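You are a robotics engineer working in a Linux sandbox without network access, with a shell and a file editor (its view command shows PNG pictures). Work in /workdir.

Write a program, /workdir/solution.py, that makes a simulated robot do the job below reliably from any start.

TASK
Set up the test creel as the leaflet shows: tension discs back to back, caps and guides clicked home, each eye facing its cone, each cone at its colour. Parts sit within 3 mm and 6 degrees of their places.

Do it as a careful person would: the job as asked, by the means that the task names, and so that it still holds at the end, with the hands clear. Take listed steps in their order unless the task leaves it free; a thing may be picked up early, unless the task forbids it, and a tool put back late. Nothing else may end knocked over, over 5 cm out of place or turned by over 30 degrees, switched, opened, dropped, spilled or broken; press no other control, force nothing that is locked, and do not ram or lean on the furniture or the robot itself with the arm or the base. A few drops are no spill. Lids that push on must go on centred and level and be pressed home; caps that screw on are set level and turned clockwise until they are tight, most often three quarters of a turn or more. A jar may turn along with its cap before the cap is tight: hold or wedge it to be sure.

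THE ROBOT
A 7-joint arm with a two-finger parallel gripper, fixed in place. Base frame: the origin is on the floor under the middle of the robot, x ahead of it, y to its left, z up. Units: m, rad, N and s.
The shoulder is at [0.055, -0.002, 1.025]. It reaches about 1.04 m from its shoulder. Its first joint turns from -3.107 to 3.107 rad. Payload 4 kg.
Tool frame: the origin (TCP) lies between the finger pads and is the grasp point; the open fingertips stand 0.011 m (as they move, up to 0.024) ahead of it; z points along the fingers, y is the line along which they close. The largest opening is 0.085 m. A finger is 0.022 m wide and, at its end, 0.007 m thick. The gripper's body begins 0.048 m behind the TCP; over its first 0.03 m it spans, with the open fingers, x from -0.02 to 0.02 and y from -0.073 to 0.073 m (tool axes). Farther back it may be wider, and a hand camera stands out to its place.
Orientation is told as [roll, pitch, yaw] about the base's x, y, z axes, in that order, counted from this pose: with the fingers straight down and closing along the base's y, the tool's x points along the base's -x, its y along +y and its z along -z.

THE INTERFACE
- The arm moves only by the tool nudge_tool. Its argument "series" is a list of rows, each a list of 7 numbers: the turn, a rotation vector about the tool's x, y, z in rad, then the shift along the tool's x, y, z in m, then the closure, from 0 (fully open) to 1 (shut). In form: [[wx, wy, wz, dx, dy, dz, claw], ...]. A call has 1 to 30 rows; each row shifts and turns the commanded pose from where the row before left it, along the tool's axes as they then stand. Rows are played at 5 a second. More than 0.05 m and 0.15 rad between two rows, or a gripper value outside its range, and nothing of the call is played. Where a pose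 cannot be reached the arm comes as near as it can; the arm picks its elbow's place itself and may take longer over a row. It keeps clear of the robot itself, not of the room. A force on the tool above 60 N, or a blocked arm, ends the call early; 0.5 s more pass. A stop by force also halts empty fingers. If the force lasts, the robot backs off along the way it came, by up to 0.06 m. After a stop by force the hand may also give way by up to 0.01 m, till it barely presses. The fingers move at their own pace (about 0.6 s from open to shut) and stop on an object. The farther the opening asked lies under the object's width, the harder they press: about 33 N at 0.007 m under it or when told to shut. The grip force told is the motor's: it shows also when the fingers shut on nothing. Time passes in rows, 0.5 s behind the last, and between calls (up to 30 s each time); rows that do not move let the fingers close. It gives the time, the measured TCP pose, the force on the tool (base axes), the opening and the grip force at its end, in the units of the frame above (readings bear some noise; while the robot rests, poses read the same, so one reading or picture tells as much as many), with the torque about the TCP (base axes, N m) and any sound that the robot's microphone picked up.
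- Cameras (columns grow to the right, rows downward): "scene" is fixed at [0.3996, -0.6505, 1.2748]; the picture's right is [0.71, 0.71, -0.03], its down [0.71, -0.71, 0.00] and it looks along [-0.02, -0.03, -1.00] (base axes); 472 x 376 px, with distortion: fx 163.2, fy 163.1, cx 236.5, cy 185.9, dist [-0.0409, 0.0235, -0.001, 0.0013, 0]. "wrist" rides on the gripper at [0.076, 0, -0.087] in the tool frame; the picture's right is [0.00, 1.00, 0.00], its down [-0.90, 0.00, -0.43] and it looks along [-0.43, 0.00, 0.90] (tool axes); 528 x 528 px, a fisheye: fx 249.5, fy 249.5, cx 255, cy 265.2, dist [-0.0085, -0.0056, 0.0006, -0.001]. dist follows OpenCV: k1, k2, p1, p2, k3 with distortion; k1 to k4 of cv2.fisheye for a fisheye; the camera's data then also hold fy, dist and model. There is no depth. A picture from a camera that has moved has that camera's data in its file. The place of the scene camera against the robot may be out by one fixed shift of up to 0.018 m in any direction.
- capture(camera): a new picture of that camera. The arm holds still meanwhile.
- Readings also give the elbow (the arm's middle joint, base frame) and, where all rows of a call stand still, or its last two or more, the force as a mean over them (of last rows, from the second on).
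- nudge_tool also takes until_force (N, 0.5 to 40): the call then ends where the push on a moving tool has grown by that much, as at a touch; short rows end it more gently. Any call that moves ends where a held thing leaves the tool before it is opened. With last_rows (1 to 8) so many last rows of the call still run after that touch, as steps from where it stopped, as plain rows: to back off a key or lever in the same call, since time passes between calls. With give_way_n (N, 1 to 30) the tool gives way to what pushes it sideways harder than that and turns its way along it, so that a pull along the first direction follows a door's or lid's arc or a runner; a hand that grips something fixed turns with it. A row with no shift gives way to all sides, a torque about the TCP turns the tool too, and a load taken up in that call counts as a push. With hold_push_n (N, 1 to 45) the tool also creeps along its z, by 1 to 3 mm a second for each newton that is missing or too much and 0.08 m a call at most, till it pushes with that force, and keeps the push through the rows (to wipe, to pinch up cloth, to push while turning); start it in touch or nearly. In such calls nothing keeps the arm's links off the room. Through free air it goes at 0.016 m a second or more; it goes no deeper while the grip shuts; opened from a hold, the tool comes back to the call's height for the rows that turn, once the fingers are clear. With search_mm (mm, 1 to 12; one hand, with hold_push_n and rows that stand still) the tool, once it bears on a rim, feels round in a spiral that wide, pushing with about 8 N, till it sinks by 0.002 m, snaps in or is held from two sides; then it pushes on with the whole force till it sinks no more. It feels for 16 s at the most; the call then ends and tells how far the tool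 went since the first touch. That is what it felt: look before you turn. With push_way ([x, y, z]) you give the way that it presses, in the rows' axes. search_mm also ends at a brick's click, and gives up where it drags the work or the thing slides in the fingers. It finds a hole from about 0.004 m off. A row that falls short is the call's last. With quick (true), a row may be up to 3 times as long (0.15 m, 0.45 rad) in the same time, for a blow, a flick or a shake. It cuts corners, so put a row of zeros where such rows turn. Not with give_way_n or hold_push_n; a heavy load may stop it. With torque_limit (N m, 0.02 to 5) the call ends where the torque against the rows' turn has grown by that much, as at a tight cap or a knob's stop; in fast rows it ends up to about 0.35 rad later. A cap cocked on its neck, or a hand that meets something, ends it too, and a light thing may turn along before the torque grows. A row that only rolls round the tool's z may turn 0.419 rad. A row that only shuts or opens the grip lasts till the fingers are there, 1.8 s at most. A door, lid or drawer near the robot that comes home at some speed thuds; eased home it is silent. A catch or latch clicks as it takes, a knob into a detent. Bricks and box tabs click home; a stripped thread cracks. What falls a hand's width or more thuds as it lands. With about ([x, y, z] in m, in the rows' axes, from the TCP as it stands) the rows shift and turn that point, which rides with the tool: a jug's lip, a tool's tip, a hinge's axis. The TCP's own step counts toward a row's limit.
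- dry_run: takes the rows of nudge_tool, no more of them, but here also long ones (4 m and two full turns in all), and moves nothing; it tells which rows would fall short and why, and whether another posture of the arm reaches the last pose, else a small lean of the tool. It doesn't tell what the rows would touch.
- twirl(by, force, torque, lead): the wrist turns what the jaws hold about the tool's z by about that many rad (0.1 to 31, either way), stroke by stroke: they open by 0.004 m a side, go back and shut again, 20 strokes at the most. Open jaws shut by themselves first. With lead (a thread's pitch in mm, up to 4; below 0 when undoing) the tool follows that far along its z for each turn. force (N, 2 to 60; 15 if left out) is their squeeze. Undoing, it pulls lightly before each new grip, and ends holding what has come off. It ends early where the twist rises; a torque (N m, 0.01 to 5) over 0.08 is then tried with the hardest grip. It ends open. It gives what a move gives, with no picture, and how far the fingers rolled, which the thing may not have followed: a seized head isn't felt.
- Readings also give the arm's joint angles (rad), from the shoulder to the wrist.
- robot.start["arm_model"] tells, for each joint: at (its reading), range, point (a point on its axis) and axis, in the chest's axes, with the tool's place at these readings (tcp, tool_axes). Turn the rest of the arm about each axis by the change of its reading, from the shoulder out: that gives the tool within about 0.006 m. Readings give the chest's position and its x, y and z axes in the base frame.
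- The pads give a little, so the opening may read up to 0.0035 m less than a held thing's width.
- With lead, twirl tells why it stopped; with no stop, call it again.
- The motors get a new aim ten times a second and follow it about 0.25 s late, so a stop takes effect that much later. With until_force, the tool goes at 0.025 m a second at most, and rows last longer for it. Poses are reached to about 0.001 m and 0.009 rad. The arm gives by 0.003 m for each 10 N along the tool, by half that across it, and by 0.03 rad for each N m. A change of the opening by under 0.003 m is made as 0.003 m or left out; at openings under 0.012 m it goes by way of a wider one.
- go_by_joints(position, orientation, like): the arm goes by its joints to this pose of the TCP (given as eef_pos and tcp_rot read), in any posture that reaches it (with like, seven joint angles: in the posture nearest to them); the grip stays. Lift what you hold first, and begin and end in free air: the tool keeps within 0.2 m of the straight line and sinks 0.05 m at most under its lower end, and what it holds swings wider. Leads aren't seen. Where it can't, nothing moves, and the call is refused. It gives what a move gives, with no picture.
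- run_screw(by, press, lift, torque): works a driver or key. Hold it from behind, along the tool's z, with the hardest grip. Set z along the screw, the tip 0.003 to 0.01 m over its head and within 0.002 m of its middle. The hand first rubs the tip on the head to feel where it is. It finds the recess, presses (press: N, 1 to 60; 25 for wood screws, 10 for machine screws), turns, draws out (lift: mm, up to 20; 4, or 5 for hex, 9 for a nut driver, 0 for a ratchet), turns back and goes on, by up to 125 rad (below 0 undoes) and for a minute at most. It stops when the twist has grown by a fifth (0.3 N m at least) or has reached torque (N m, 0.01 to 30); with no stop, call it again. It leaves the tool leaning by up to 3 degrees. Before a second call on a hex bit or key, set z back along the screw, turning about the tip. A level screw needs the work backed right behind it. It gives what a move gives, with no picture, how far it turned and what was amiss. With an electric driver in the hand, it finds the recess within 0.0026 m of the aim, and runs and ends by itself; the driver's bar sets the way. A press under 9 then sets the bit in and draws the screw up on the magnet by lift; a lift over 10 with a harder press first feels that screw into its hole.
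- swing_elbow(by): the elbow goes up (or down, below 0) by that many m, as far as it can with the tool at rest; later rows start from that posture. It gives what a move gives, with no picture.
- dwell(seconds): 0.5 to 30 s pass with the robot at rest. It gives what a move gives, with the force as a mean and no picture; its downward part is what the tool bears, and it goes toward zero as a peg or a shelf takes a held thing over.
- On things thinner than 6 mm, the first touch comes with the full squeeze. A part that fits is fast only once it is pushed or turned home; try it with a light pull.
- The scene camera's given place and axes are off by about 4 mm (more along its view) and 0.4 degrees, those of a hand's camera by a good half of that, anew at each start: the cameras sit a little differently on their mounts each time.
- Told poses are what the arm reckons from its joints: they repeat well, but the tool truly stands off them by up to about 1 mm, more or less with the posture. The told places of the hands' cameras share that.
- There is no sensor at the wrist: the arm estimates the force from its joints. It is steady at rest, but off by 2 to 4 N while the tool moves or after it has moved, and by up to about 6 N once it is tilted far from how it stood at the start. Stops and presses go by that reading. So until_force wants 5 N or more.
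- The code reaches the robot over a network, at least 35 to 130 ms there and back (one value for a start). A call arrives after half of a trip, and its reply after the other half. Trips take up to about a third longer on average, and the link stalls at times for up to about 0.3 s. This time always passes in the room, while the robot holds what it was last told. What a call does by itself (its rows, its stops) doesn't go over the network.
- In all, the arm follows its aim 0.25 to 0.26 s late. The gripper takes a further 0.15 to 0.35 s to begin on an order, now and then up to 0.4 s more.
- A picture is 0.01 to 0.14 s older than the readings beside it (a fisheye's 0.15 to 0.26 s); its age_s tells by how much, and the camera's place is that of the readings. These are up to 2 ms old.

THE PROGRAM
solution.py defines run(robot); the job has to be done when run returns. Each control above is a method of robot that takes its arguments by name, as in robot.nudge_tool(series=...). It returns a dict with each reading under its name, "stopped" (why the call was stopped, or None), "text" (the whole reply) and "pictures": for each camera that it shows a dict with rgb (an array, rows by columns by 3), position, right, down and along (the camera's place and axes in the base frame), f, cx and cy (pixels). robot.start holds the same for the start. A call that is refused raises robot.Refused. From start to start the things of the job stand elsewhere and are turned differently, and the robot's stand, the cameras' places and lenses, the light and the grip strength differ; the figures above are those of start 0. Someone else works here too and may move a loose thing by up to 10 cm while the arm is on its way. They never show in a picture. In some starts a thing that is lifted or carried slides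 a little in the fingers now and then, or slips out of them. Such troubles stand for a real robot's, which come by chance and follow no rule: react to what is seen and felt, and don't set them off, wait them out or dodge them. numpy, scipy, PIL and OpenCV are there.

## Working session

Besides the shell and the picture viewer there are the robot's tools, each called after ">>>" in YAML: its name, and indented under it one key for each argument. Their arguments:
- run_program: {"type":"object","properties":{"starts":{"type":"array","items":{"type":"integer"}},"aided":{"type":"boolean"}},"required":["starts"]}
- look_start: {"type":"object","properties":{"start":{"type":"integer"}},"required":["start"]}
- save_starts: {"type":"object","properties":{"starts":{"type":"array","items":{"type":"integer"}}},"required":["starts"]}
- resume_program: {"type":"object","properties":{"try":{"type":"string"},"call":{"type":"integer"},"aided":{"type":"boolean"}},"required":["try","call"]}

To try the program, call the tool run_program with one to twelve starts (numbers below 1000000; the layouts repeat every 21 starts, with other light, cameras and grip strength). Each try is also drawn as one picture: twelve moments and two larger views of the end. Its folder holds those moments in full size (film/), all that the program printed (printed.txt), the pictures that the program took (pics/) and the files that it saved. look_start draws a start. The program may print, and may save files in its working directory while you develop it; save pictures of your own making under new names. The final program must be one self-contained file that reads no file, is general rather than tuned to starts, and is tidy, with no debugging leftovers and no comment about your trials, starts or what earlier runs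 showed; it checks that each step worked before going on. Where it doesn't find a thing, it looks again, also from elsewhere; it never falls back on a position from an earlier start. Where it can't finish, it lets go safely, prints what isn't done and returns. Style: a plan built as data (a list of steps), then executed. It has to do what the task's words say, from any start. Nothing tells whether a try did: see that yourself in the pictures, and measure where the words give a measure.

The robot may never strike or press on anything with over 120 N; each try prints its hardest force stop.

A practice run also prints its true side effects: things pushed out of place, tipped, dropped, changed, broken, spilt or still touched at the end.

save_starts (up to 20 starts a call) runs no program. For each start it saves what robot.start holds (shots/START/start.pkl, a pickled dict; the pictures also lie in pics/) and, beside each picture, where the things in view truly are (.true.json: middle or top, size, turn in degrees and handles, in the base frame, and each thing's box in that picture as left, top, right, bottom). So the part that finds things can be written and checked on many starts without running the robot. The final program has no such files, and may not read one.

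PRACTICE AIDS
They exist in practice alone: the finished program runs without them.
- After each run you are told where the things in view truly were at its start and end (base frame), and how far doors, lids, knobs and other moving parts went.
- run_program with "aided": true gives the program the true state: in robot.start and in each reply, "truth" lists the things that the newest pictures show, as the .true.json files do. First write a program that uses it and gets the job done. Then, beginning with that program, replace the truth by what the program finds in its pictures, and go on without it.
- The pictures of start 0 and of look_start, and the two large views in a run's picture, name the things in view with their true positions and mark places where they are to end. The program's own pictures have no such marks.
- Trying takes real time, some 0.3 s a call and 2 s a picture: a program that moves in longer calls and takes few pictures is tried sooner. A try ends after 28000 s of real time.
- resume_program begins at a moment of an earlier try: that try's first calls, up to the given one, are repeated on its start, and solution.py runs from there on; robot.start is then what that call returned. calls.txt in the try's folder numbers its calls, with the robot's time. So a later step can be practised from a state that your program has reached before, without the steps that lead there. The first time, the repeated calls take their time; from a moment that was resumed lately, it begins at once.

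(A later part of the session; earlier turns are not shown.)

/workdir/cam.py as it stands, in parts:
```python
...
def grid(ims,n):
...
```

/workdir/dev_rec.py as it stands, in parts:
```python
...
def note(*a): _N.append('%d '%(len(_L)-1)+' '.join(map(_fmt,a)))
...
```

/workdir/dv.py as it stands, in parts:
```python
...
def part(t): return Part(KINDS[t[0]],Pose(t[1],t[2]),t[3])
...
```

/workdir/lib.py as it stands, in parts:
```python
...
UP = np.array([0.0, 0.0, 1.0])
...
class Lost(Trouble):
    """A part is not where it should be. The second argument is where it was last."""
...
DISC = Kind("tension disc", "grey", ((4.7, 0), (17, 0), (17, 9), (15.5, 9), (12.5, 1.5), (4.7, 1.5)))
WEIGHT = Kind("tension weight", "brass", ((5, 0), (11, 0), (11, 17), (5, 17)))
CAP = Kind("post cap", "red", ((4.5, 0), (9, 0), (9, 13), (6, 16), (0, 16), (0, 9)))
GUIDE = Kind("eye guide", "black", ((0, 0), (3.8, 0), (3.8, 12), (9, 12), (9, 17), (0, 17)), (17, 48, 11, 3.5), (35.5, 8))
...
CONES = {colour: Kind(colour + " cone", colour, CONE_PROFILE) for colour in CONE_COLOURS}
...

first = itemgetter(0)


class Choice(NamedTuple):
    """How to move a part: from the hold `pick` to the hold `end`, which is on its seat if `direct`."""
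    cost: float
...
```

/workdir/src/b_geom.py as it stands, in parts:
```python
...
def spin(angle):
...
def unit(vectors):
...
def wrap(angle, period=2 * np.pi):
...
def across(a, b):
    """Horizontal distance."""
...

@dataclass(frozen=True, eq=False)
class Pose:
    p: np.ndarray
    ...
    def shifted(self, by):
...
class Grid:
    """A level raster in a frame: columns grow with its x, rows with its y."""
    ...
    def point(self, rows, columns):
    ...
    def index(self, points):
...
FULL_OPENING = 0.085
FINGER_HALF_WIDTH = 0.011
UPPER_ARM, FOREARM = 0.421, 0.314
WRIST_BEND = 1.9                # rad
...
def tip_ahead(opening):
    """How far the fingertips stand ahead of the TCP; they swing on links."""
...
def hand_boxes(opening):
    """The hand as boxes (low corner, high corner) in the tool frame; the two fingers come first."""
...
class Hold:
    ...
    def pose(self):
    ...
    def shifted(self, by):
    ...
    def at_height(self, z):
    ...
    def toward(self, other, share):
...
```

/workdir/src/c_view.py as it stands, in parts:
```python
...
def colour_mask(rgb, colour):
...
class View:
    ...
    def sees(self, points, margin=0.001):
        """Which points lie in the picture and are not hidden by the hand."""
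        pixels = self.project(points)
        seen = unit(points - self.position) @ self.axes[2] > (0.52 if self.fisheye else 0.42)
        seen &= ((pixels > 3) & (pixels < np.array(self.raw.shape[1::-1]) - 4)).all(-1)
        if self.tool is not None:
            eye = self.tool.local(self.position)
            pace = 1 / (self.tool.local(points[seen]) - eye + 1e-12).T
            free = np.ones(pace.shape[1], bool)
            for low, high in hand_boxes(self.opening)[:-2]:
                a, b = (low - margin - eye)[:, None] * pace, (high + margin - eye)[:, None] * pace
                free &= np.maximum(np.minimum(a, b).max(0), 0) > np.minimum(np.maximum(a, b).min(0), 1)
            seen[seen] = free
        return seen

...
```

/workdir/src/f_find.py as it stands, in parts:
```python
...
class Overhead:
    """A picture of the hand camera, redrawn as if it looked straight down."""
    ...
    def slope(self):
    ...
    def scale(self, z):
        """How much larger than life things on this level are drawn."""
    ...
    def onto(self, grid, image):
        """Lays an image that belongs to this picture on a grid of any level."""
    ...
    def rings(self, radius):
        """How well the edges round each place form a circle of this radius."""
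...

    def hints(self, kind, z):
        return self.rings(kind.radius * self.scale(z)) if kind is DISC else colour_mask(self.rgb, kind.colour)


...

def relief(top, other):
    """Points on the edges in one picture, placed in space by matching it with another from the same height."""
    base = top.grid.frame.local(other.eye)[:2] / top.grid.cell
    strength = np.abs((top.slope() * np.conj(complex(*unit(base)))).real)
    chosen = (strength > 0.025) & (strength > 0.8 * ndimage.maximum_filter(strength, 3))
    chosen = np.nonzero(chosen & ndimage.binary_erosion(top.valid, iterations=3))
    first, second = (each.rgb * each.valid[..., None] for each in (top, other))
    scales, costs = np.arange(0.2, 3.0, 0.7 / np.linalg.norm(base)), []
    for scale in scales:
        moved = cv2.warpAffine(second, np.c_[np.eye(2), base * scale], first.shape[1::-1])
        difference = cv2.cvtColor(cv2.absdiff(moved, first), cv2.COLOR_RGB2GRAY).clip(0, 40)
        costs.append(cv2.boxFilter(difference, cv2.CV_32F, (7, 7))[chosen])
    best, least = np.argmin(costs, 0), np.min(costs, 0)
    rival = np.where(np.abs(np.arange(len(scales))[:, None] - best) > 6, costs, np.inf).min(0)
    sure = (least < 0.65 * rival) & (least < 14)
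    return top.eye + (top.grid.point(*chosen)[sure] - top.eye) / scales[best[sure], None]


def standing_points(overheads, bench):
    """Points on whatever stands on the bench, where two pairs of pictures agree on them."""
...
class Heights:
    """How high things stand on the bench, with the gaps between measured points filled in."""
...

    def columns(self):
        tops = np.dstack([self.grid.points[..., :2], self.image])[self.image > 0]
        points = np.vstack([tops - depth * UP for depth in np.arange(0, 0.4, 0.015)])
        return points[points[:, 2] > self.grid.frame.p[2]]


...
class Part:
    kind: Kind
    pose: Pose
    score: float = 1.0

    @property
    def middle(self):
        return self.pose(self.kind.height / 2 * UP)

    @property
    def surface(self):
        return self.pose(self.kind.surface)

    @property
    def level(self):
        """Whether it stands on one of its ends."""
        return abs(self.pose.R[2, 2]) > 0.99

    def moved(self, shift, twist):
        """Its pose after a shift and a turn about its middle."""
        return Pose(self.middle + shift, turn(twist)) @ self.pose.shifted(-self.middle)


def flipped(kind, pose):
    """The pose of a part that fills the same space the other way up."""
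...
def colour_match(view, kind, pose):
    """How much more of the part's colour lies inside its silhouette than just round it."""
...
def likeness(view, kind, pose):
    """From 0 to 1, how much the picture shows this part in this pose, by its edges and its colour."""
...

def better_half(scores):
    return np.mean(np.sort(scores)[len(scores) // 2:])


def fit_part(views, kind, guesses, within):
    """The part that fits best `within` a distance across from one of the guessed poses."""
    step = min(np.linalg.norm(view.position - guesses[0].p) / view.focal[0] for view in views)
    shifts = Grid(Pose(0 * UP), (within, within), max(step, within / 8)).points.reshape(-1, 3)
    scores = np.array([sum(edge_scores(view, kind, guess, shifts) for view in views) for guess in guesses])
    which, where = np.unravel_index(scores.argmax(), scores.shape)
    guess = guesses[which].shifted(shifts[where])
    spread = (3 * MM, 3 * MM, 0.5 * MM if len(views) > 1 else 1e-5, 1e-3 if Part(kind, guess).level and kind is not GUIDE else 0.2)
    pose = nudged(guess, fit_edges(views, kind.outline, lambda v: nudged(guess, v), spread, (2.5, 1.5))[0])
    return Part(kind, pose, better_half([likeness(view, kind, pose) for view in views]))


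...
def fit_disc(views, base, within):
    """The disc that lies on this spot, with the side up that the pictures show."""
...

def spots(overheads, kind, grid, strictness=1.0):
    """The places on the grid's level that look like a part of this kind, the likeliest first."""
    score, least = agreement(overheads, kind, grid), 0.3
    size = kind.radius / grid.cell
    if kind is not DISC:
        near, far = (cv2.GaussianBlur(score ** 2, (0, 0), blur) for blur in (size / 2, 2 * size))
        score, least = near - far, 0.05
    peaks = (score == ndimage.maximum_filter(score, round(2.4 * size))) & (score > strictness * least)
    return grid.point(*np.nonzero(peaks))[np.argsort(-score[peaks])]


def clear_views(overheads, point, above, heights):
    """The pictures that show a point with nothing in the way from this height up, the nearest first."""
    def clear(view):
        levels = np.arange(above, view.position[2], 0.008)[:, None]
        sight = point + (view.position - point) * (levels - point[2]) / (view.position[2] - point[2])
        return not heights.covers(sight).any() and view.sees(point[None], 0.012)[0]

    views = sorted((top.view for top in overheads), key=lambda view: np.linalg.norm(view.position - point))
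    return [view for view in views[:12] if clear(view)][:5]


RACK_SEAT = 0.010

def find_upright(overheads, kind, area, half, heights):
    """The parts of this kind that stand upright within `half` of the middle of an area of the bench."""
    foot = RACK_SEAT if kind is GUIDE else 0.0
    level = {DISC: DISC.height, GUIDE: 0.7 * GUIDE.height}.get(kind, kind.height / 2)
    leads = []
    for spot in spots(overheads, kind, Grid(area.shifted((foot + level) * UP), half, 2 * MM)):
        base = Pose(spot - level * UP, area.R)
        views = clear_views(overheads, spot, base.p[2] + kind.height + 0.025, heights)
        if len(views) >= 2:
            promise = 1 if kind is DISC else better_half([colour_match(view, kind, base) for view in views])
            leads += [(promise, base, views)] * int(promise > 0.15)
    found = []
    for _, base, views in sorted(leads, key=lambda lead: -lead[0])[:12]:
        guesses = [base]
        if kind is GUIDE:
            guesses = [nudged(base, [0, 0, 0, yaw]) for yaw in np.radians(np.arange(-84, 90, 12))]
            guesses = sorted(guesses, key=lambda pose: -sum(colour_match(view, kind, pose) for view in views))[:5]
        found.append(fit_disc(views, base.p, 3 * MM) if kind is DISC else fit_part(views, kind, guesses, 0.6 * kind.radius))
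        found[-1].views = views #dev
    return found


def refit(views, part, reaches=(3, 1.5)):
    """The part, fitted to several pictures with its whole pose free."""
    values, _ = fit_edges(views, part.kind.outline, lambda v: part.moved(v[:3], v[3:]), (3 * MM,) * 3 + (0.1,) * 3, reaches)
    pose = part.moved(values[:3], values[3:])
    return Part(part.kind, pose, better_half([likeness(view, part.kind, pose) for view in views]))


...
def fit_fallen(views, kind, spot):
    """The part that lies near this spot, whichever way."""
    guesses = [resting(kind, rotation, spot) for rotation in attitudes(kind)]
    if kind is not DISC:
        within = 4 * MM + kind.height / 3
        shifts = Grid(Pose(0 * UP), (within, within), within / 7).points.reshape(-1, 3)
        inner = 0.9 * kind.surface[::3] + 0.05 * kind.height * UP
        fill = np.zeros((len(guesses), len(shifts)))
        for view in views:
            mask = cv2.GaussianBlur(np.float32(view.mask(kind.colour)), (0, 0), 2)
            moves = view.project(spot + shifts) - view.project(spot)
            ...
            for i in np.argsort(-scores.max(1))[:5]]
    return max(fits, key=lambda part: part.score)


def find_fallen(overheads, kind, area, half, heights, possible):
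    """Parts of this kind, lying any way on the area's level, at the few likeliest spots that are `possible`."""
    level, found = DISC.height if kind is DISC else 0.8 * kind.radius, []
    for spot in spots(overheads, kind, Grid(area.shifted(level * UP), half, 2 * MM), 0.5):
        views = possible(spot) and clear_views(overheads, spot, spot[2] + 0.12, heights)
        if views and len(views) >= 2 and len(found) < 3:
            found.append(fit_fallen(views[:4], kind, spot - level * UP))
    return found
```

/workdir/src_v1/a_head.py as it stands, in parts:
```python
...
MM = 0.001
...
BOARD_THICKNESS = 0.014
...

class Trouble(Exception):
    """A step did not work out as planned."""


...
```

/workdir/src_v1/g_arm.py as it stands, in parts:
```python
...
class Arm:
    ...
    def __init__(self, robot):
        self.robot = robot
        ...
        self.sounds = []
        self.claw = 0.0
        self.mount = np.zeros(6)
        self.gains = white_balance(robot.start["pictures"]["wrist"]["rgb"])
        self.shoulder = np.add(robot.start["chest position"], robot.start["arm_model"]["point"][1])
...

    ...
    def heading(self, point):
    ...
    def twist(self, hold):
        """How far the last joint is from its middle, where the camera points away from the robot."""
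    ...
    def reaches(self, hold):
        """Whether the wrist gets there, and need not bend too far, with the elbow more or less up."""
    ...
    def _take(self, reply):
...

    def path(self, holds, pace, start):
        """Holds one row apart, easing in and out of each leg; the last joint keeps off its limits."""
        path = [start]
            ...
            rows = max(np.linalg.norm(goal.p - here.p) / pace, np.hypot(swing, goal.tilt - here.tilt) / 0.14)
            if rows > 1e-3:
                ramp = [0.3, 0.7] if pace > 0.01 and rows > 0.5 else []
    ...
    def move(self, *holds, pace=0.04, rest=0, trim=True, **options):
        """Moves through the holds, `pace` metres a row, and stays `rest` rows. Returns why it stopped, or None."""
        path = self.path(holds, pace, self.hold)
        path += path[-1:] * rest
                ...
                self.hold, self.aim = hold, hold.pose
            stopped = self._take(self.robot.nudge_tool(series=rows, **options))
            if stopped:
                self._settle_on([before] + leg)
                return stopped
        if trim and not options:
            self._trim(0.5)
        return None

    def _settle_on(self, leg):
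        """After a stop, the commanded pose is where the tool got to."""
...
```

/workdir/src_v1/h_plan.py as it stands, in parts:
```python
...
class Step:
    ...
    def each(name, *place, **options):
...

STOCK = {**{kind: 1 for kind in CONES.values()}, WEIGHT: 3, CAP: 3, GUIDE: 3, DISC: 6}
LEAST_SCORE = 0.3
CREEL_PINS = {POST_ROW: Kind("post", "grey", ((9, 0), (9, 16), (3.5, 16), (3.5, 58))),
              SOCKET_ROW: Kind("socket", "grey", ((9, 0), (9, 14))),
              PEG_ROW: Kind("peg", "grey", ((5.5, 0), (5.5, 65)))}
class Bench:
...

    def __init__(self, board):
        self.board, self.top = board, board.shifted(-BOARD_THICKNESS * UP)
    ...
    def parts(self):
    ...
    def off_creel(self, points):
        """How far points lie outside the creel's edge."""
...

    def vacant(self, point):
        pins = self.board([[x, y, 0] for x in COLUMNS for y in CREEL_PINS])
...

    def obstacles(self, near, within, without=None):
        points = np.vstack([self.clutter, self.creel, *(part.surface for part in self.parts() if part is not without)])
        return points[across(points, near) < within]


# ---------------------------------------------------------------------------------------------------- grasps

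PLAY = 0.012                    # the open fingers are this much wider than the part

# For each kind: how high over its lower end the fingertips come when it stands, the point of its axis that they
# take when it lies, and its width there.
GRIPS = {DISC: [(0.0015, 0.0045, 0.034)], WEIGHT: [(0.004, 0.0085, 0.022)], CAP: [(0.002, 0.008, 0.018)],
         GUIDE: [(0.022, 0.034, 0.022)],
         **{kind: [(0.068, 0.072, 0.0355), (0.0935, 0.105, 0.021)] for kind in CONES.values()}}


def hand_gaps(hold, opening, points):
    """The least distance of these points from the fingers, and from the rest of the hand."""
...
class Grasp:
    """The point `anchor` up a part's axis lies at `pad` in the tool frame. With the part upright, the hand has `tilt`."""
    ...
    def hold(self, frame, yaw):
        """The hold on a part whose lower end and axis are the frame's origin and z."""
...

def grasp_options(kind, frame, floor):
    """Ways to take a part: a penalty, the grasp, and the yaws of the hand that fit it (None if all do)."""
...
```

```bash
cd /workdir && cat > ed.py <<'E'
def sub(f,a,b):
    s=open('/workdir/src/'+f).read(); assert a in s,(f,a); open('/workdir/src/'+f,'w').write(s.replace(a,b))
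def cut(f,a,b,new):
    """replace from a up to (not including) b; b None = end"""
    s=open('/workdir/src/'+f).read(); i=s.index(a); j=len(s) if b is None else s.index(b,i+1); open('/workdir/src/'+f,'w').write(s[:i]+new+s[j:])
E
python3 - <<'E'
from ed import *
sub('b_geom.py','''@dataclass(frozen=True, eq=False)
class Pose:''','''def passage(origins, ways, low, high):
    """How far along rays they enter and leave a box; one that misses it leaves first. Coordinates run down."""
    a, b = (low - origins) / (ways + 1e-12), (high - origins) / (ways + 1e-12)
    return np.minimum(a, b).max(0), np.maximum(a, b).min(0)


@dataclass(frozen=True, eq=False)
class Pose:''')
cut('c_view.py','            eye = self.tool.local(self.position)','            seen[seen]','''            eye = self.tool.local(self.position)[:, None]
            ways = self.tool.local(points[seen]).T.copy() - eye
            free = np.ones(ways.shape[1], bool)
            for low, high in hand_boxes(self.opening)[:-2, ..., None]:
                enter, leave = passage(eye, ways, low - margin, high + margin)
                free &= np.maximum(enter, 0) > np.minimum(leave, 1)
''')
s=open('/workdir/src/b_geom.py').read().rstrip('\n')+'''

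    def gaps(self, opening, points):
        """The least distance of these points from the fingers, and from the rest of the hand."""
        local = self.pose.local(points).astype(np.float32)
        local = local[(np.abs(local - [0.02, 0, -0.17]) < [0.115, 0.105, 0.225]).all(1)].T.copy()
        gaps = [np.maximum(low - local, local - high).max(0).min(initial=0.03)
                for low, high in hand_boxes(opening)[..., None]]
        return min(gaps[:4]), min(gaps[4:])

    def lows(self, opening):
        """The height of the lowest point of the fingers, and of the rest of the hand."""
        lows = self.p[2] + (hand_boxes(opening) * self.pose.R[2]).min(1).sum(1)
        return lows[:4].min(), lows[4:].min()

    def lift_over(self, opening, points, margins):
        """How far the hand has to rise to pass over the points with these margins."""
        origins, down, lift = self.pose.local(points).T.copy(), -self.pose.R[2, :, None], -np.inf
        for low, high in hand_boxes(opening)[..., None]:
            enter, leave = passage(origins, down, low - margins, high + margins)
            lift = leave[enter < leave].max(initial=lift)
        return lift


'''
open('/workdir/src/b_geom.py','w').write(s)

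# arm
sub('g_arm.py','''        self.claw = 0.0
''','''        self.claw = 0.0
        self.load = None                    # the part in the fingers, posed in the tool frame
''')
cut('g_arm.py','    def path(self','            if rows > 1e-3','''    def unwound(self, here, goal):
        """The goal, its yaw counted on from here the way round that keeps the last joint off its limits."""
        swing = wrap(self.heading(goal.p) - self.heading(here.p)) + self.twist(goal) - self.twist(here)
        return replace(goal, yaw=here.yaw + swing)

    def path(self, start, holds, pace):
        """Holds one row apart, easing in and out of each leg."""
        path = [start]
        for goal in holds:
            here, goal = path[-1], self.unwound(path[-1], goal)
            rows = max(np.linalg.norm(goal.p - here.p) / pace,
                       np.hypot(goal.yaw - here.yaw, goal.tilt - here.tilt) / 0.14)
''')
sub('g_arm.py','self.path(holds, pace, self.hold)','self.path(self.hold, holds, pace)')
sub('g_arm.py','''            stopped = self._take(self.robot.nudge_tool(series=rows, **options))
            if stopped:
                self._settle_on([before] + leg)
                return stopped
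''','''            stopped = self._take(self.robot.nudge_tool(series=rows, **options))
            if stopped:
                self._settle_on([before] + leg)
            self._check_load(stopped)
            if stopped:
                return stopped
''')
sub('g_arm.py','''    def _settle_on(self''','''    def _check_load(self, stopped):
        if self.load and ("left the tool" in (stopped or "") or self.opening < NOTHING_HELD):
            self.wait(2)
            if self.opening < NOTHING_HELD:
                place, self.load = self.pose(self.load.middle), None
                raise Lost("the part slipped out of the fingers", place)

    def wait(self, seconds):
        self._take(self.robot.dwell(seconds=seconds))

    def _settle_on(self''')
sub('b_geom.py','FINGER_HALF_WIDTH = 0.011\n','NOTHING_HELD = 0.003\nFINGER_HALF_WIDTH = 0.011\n')

# finding
cut('f_find.py','def better_half','def fit_part','''def typical(scores):
    """The mean over several pictures, less the worst third, where something may stand in the way."""
    return np.mean(np.sort(scores)[len(scores) // 3:])


def scored(views, kind, pose):
    return Part(kind, pose, typical([likeness(view, kind, pose) for view in views]))


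''')
sub('f_find.py','''    return Part(kind, pose, better_half([likeness(view, kind, pose) for view in views]))''','''    return scored(views, kind, pose)''')
sub('f_find.py','''    pose = part.moved(values[:3], values[3:])
    return Part(part.kind, pose, better_half([likeness(view, part.kind, pose) for view in views]))''','''    return scored(views, part.kind, part.moved(values[:3], values[3:]))''')
sub('f_find.py','better_half','typical')
E
cat > src/h_plan.py.new <<'E'
E
python3 - <<'E'
from ed import *
import os; os.remove('/workdir/src/h_plan.py.new')
cut('h_plan.py','    def obstacles(self','# -----','''    def obstacles(self, near, within, without=None):
        points = np.vstack([self.clutter, self.creel, *(part.surface for part in self.parts() if part is not without)])
        return points[across(points, near) < within]

    def skyline(self, level):
        """The points that matter to a hand that stays above this level, and the margin to keep from each."""
        groups = [(self.heights.tops(), 0.022), (self.creel, 0.007), *((part.surface, 0.007) for part in self.seated.values()),
                  *((part.surface, 0.008 + part.kind.height / 10) for part in self.loose)]
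        table = np.vstack([np.c_[points, np.full(len(points), margin)] for points, margin in groups])
        table = table[table[:, 2] + table[:, 3] > level]
        return table[:, :3], table[:, 3]


''')
sub('f_find.py','''    def columns(self):
        tops = np.dstack([self.grid.points[..., :2], self.image])[self.image > 0]
        points = np.vstack([tops - depth''','''    def tops(self):
        return np.dstack([self.grid.points[..., :2], self.image])[self.image > 0]

    def columns(self):
        tops = self.tops()
        points = np.vstack([tops - depth''')
cut('h_plan.py','def hand_gaps','@dataclass','')
E
cat > src/h_route.py <<'E'
# ---------------------------------------------------------------------------------------------------- routes

class Router:
    """Finds a short way that stays near a level, and takes the hand and its load round or over what is in the way."""

    def __init__(self, arm, bench, level):
        self.arm, self.level = arm, level
        self.opening = max(arm.opening, arm.asked_opening)
        self.points, self.margins = bench.skyline(level)
        self.legs = {}

    def least_heights(self, hold):
        """How low the TCP may be in this hold for the level's sake, and for the sake of what stands about."""
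        near = across(self.points, hold.p) < 0.15 + 0.35 * abs(np.sin(hold.tilt))
        points, margins = self.points[near], self.margins[near]
        low, lift = min(hold.lows(self.opening)), hold.lift_over(self.opening, points, margins)
        if self.arm.load:
            surface, middle = hold.pose(self.arm.load.surface), hold.pose(self.arm.load.middle)
            under = across(points, middle) < across(surface, middle).max() + margins
            lift = (points[under, 2] + margins[under] - surface[:, 2].min()).max(initial=lift)
            low = surface[:, 2].min(initial=low)
        return hold.p[2] + self.level - low, hold.p[2] + lift

    def leg(self, a, b):
        """The cost of going level from one hold to another, and both ends at the height that this needs."""
        if (a, b) not in self.legs:
            usual, safe = np.max([self.least_heights(hold) for hold in (a, *self.arm.path(a, [b], 0.015))], axis=0)
            usual = max(usual, min(a.p[2], b.p[2]))
            ends = [hold.at_height(max(usual, safe)) for hold in (a, b)]
            cost = (across(a.p, b.p) + 0.03) * (1 + max(0.0, safe - usual) / 0.02)
            self.legs[a, b] = cost + 10 * sum(not self.arm.reaches(end) for end in ends), ends
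        return self.legs[a, b]

    def route(self, goal):
        start, load = self.arm.hold, self.arm.load
        goal = self.arm.unwound(start, goal)
        aside, low = unit(np.cross(UP, goal.p - start.p)), min(start.p[2], goal.p[2])
        detours = [start.toward(goal, share).shifted(offset * aside).at_height(low)
                   for share in (0.1, 0.4, 0.7) for offset in (0, 0.07, -0.07, 0.16, -0.16)]
        approaches = [goal.shifted((load.kind.radius + 0.026) * spin(goal.yaw + way)[:, 0]).at_height(low)
                      for way in np.radians(np.arange(0, 360, 45)) if load]
        routes = [[start, *filter(None, vias), goal] for vias in product([None, *detours], [None, *approaches])]
        least, best = np.inf, None
        for route in routes:
            pairs = list(zip(route, route[1:]))
            if sum(self.legs.get((a, b), [across(a.p, b.p) + 0.03])[0] for a, b in pairs) < least:
                costs, legs = zip(*(self.leg(a, b) for a, b in pairs))
                if sum(costs) < least:
                    least, best = sum(costs), [end for ends in legs for end in ends]
        return [*best, goal]


E
```

```text
(no output)
```

```bash
cd /workdir && python3 - <<'E'
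from ed import *
cut('f_find.py','    def hints(self','def relief','''    def traces(self, kind):
        """What a part of this kind shows whichever way it lies: its colour, or just edges if it is grey."""
        return np.abs(self.slope()) > 0.03 if kind is DISC else colour_mask(self.rgb, kind.colour)


def agreement(overheads, grid, image):
    """For each cell of the grid, the mean of `image(overhead)` over the pictures that show it."""
    votes = sum(top.onto(grid, image(top)) for top in overheads)
    return votes / np.maximum(sum(top.onto(grid, 1) for top in overheads), 2.5)


def peaks(grid, score, apart, least):
    """The scores and places of a map's peaks, the highest first."""
    found = np.nonzero((score == ndimage.maximum_filter(score, round(2 * apart / grid.cell))) & (score > least))
    return sorted(zip(score[found], grid.point(*found)), key=first, reverse=True)


''')
sub('f_find.py','first, second = (each.rgb','fixed, moving = (each.rgb')
sub('f_find.py','warpAffine(second, np.c_[np.eye(2), base * scale], first.shape','warpAffine(moving, np.c_[np.eye(2), base * scale], fixed.shape')
sub('f_find.py','absdiff(moved, first)','absdiff(moved, fixed)')
cut('f_find.py','def spots(','def clear_views','''def spots(overheads, kind, grid):
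    """The places on the grid's level that look like an upright part of this kind, the likeliest first."""
    if kind is DISC:
        score, least = agreement(overheads, grid, lambda top: top.rings(kind.radius * top.scale(grid.frame.p[2]))), 0.3
    else:
        share, size = agreement(overheads, grid, lambda top: top.traces(kind)), kind.radius / grid.cell
        near, far = (cv2.GaussianBlur(share ** 2, (0, 0), blur) for blur in (size / 2, 2 * size))
        score, least = near - far, 0.05
    return [spot for _, spot in peaks(grid, score, 1.2 * kind.radius, least)]


def new_spots(before, overheads, kind, area, half, vacant):
    """The `vacant` places that show traces of a part which were not there before, the likeliest first."""
    found = []
    for level in (0.008, 0.022, 0.04):
        grid = Grid(area.shifted(level * UP), half, 2 * MM)
        old, new = (agreement(each, grid, lambda top: top.traces(kind)) for each in (before, overheads))
        gain = (new - cv2.dilate(old, None) - 0.25).clip(0) * vacant(grid.points)
        found += peaks(grid, cv2.GaussianBlur(gain, (0, 0), 0.7 * kind.radius / grid.cell), 0.03, 0.01)
    spots = []
    for _, spot in sorted(found, key=first, reverse=True):
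        if all(across(spot, other) > 0.02 + kind.height / 2 for other in spots):
            spots.append(spot)
    return spots


''')
cut('f_find.py','def find_fallen',None,'')
sub('f_find.py','''    return max(fits, key=lambda part: part.score)
''','''    return max(fits, key=lambda part: part.score)


def fit_anyhow(views, kind, spot, floors):
    """The part near this spot. One that stands level on one of the floors is preferred."""
    floors = [np.r_[spot[:2], floor] for floor in floors]
    fallen = max((fit_fallen(views, kind, base) for base in floors), key=lambda part: part.score)
    fits = []
    for base in [*floors, *(np.r_[fallen.middle[:2], base[2]] for base in floors)]:
        if kind is DISC:
            fits.append(fit_disc(views, base, 8 * MM))
        else:
            fits.append(fit_part(views, kind, standing_poses(kind, base), kind.radius))
    level = max(fits, key=lambda part: part.score)
    return level if level.score > fallen.score - 0.06 else fallen


def standing_poses(kind, base):
    if kind is GUIDE:
        return [Pose(base + RACK_SEAT * UP, spin(yaw)) for yaw in np.radians(np.arange(0, 180, 15))]
    return [Pose(base), flipped(kind, Pose(base))] if kind is CAP else [Pose(base)]
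''')
sub('a_head.py','''

class Trouble(''','''
first = itemgetter(0)


class Trouble(''')

cut('h_plan.py','STOCK =','CREEL_PINS','''STOCK = {**{kind: 1 for kind in CONES.values()}, WEIGHT: 3, CAP: 3, GUIDE: 3, DISC: 6}
BENCH_HALF = (0.62, 0.42)       # how far from the creel things are looked for
''')
cut('h_plan.py','    def __init__(self, board):','        rim =','''    def __init__(self, board, views):
        self.board, self.top = board, board.shifted(-BOARD_THICKNESS * UP)
        self.loose, self.seated = [], {}
        self.at_first = [Overhead(view, self.top) for view in views]
        self.map_clutter(self.at_first)
        self.pins = board([[x, y, 0] for x in COLUMNS for y in CREEL_PINS])
''')
cut('h_plan.py','    def vacant(self','    def obstacles','''    def floors(self, point):
        """The levels on which a part near this point may lie."""
        off = self.off_creel(point)
        return [self.top.p[2]] * int(off > -0.015) + [self.board.p[2]] * int(off < 0.015)

    def vacant(self, points):
        """Which points are clear of the creel's pins and of all known parts."""
        taken = [(pin, 0.011) for pin in self.pins] + [(part.middle, part.kind.radius + 4 * MM) for part in self.parts()]
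        return np.all([across(points, middle) > radius for middle, radius in taken], axis=0)

    def map_clutter(self, overheads):
        """Maps whatever stands about, other than the creel and the known parts."""
        points = standing_points(overheads, self.top)
        self.standing = points[self.off_creel(points) > 4 * MM]
        grid = Grid(self.top.shifted(RACK_SEAT * UP), BENCH_HALF, 4 * MM)
        wooden = agreement(overheads, grid, lambda top: colour_mask(top.rgb, "wood")) > 0.5
        self.rack = grid.points[ndimage.binary_opening(wooden, iterations=2)]
        self._explain(self.parts())

    def _explain(self, parts):
        for part in parts:
            self.standing = self.standing[cKDTree(part.surface).query(self.standing)[0] > 0.018]
        self.heights = Heights(self.standing, self.top)
        self.clutter = np.vstack([self.heights.columns(), self.rack])

    def admit(self, part):
        self.loose.append(part)
        self.trodden.append(part.middle)
        self._explain([part])

    def check_stock(self, overheads):
        """Strikes off the loose parts that these pictures should show, but don't."""
        for part in list(self.loose):
            views = [view for view in clear_views(overheads, part.middle, part.middle[2] + 0.08, self.heights)
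                     if across(view.position, part.middle) < 0.2]
            if len(views) >= 3:
                seen = fit_part(views, part.kind, [part.pose], 3 * MM)
                if seen.score < 0.5 * part.score:
                    note('gone', part.kind.name, part.middle * 1e3, part.score, seen.score) #dev
                    self.loose.remove(part)

    def upright(self, kind, overheads, area, half):
        """What looks like parts of this kind as they are laid out, the likeliest first."""
        found = find_upright(overheads, kind, area, half, self.heights, lambda spot: self.off_creel(spot) > 0 and self.vacant(spot))
        return sorted(found, key=lambda part: -part.score)

    def bare_spots(self, radius, without):
        """Places amid where parts have lain, with nothing within the radius; those midway along the bench come first."""
        outline = cv2.convexHull(np.float32([*self.trodden, *self.creel])[:, :2].copy())
        taken = cKDTree(self.obstacles(self.top.p, np.inf, without)[:, :2])
        spots = [spot for spot in Grid(self.top, BENCH_HALF, 0.04).points.reshape(-1, 3)
                 if cv2.pointPolygonTest(outline, tuple(spot[:2]), True) > 0.01 and taken.query(spot[:2])[0] > radius]
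        return sorted(spots, key=lambda spot: abs(self.board.local(spot)[1] - 0.03) - taken.query(spot[:2])[0])

''')
sub('h_plan.py','''        self.at_first =''','''        self.trodden = []                   # places where parts have lain, and so known to be on the bench
        self.at_first =''')
cut('f_find.py','def find_upright','def refit','''def find_upright(overheads, kind, area, half, heights, possible):
    """The parts of this kind that stand upright on `possible` spots within `half` of the middle of an area."""
    level = {DISC: DISC.height, GUIDE: RACK_SEAT + 0.6 * GUIDE.height}.get(kind, kind.height / 2)
    leads = []
    for spot in filter(possible, spots(overheads, kind, Grid(area.shifted(level * UP), half, 2 * MM))):
        poses = standing_poses(kind, spot - level * UP)
        views = clear_views(overheads, spot, poses[0].p[2] + kind.height + 0.025, heights)
        if len(views) >= 2:
            promise = 1 if kind is DISC else typical([colour_match(view, kind, poses[0]) for view in views])
            leads += [(promise, poses, views)] * int(promise > 0.12)
    return [fit_disc(views, poses[0].p, 3 * MM) if kind is DISC else fit_part(views, kind, poses, 0.7 * kind.radius)
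            for _, poses, views in sorted(leads, key=first, reverse=True)[:12]]


''')
sub('f_find.py','return [Pose(base), flipped(kind, Pose(base))] if kind is CAP else [Pose(base)]','return [Pose(base)]')
sub('f_find.py','''            fits.append(fit_part(views, kind, standing_poses(kind, base), kind.radius))
''','''            fits.append(fit_part(views, kind, standing_poses(kind, base), kind.radius))
        if kind is CAP:
            fits.append(fit_part(views, kind, [flipped(CAP, Pose(base))], kind.radius))
''')
sub('f_find.py','''    score: float = 1.0
''','''    score: float = 1.0
    inspected: bool = False     # from close by and from several sides
''')
cut('h_plan.py','def grasp_options',None,'''def grasp_options(kind, frame, floor, yaws):
    """Ways to take a part across its axis: a penalty, the grasp, and those yaws of the hand that fit it."""
    axis = frame.R[:, 2]
    lean, way = np.arccos(np.clip(axis[2], -1, 1)), np.arctan2(axis[1], axis[0])
    if kind is GUIDE:
        yaws = frame.yaw + np.array([-0.5, 0.5]) * np.pi
    yaws = [yaw for yaw in yaws if abs(axis @ spin(yaw)[:, 1]) < 0.12] or [way]
    for rank, (bite, anchor, width) in enumerate(GRIPS[kind]):
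        for tilt in sorted(np.arange(-0.72, 1.0, 0.08), key=abs):
            sin, cos, tip = np.sin(tilt), np.cos(tilt), tip_ahead(width)
            if abs(axis[2]) > 0.98:
                edge = bite + FINGER_HALF_WIDTH * (1 - abs(sin)) * abs(sin)
                yield 2 * rank, Grasp(edge if axis[2] > 0 else kind.height - edge, (-FINGER_HALF_WIDTH * sin, 0, tip),
                                      width, tilt if axis[2] > 0 else wrap(tilt + np.pi)), yaws
            elif kind is not GUIDE or abs(frame.R[2, 0]) < 0.5:
                corner = 0.5 * FINGER_HALF_WIDTH * sin
                room = (frame(anchor * UP)[2] - floor - MM - (FINGER_HALF_WIDTH - abs(corner)) * abs(sin)) / cos
                for depth, side in product({min(room, 0.012), min(room, 0.005)} if room > 0 else (), (1, -1)):
                    grasp = Grasp(anchor, (-corner, 0, tip - depth), width, wrap(tilt + side * lean))
                    yield 2 * rank + 150 * (0.012 - depth), grasp, [way + (side < 0) * np.pi]


''')
sub('h_plan.py','GUIDE: [(0.022, 0.034, 0.022)]','GUIDE: [(0.022, 0.031, 0.022)]')
E
```

```text
(no output)
```

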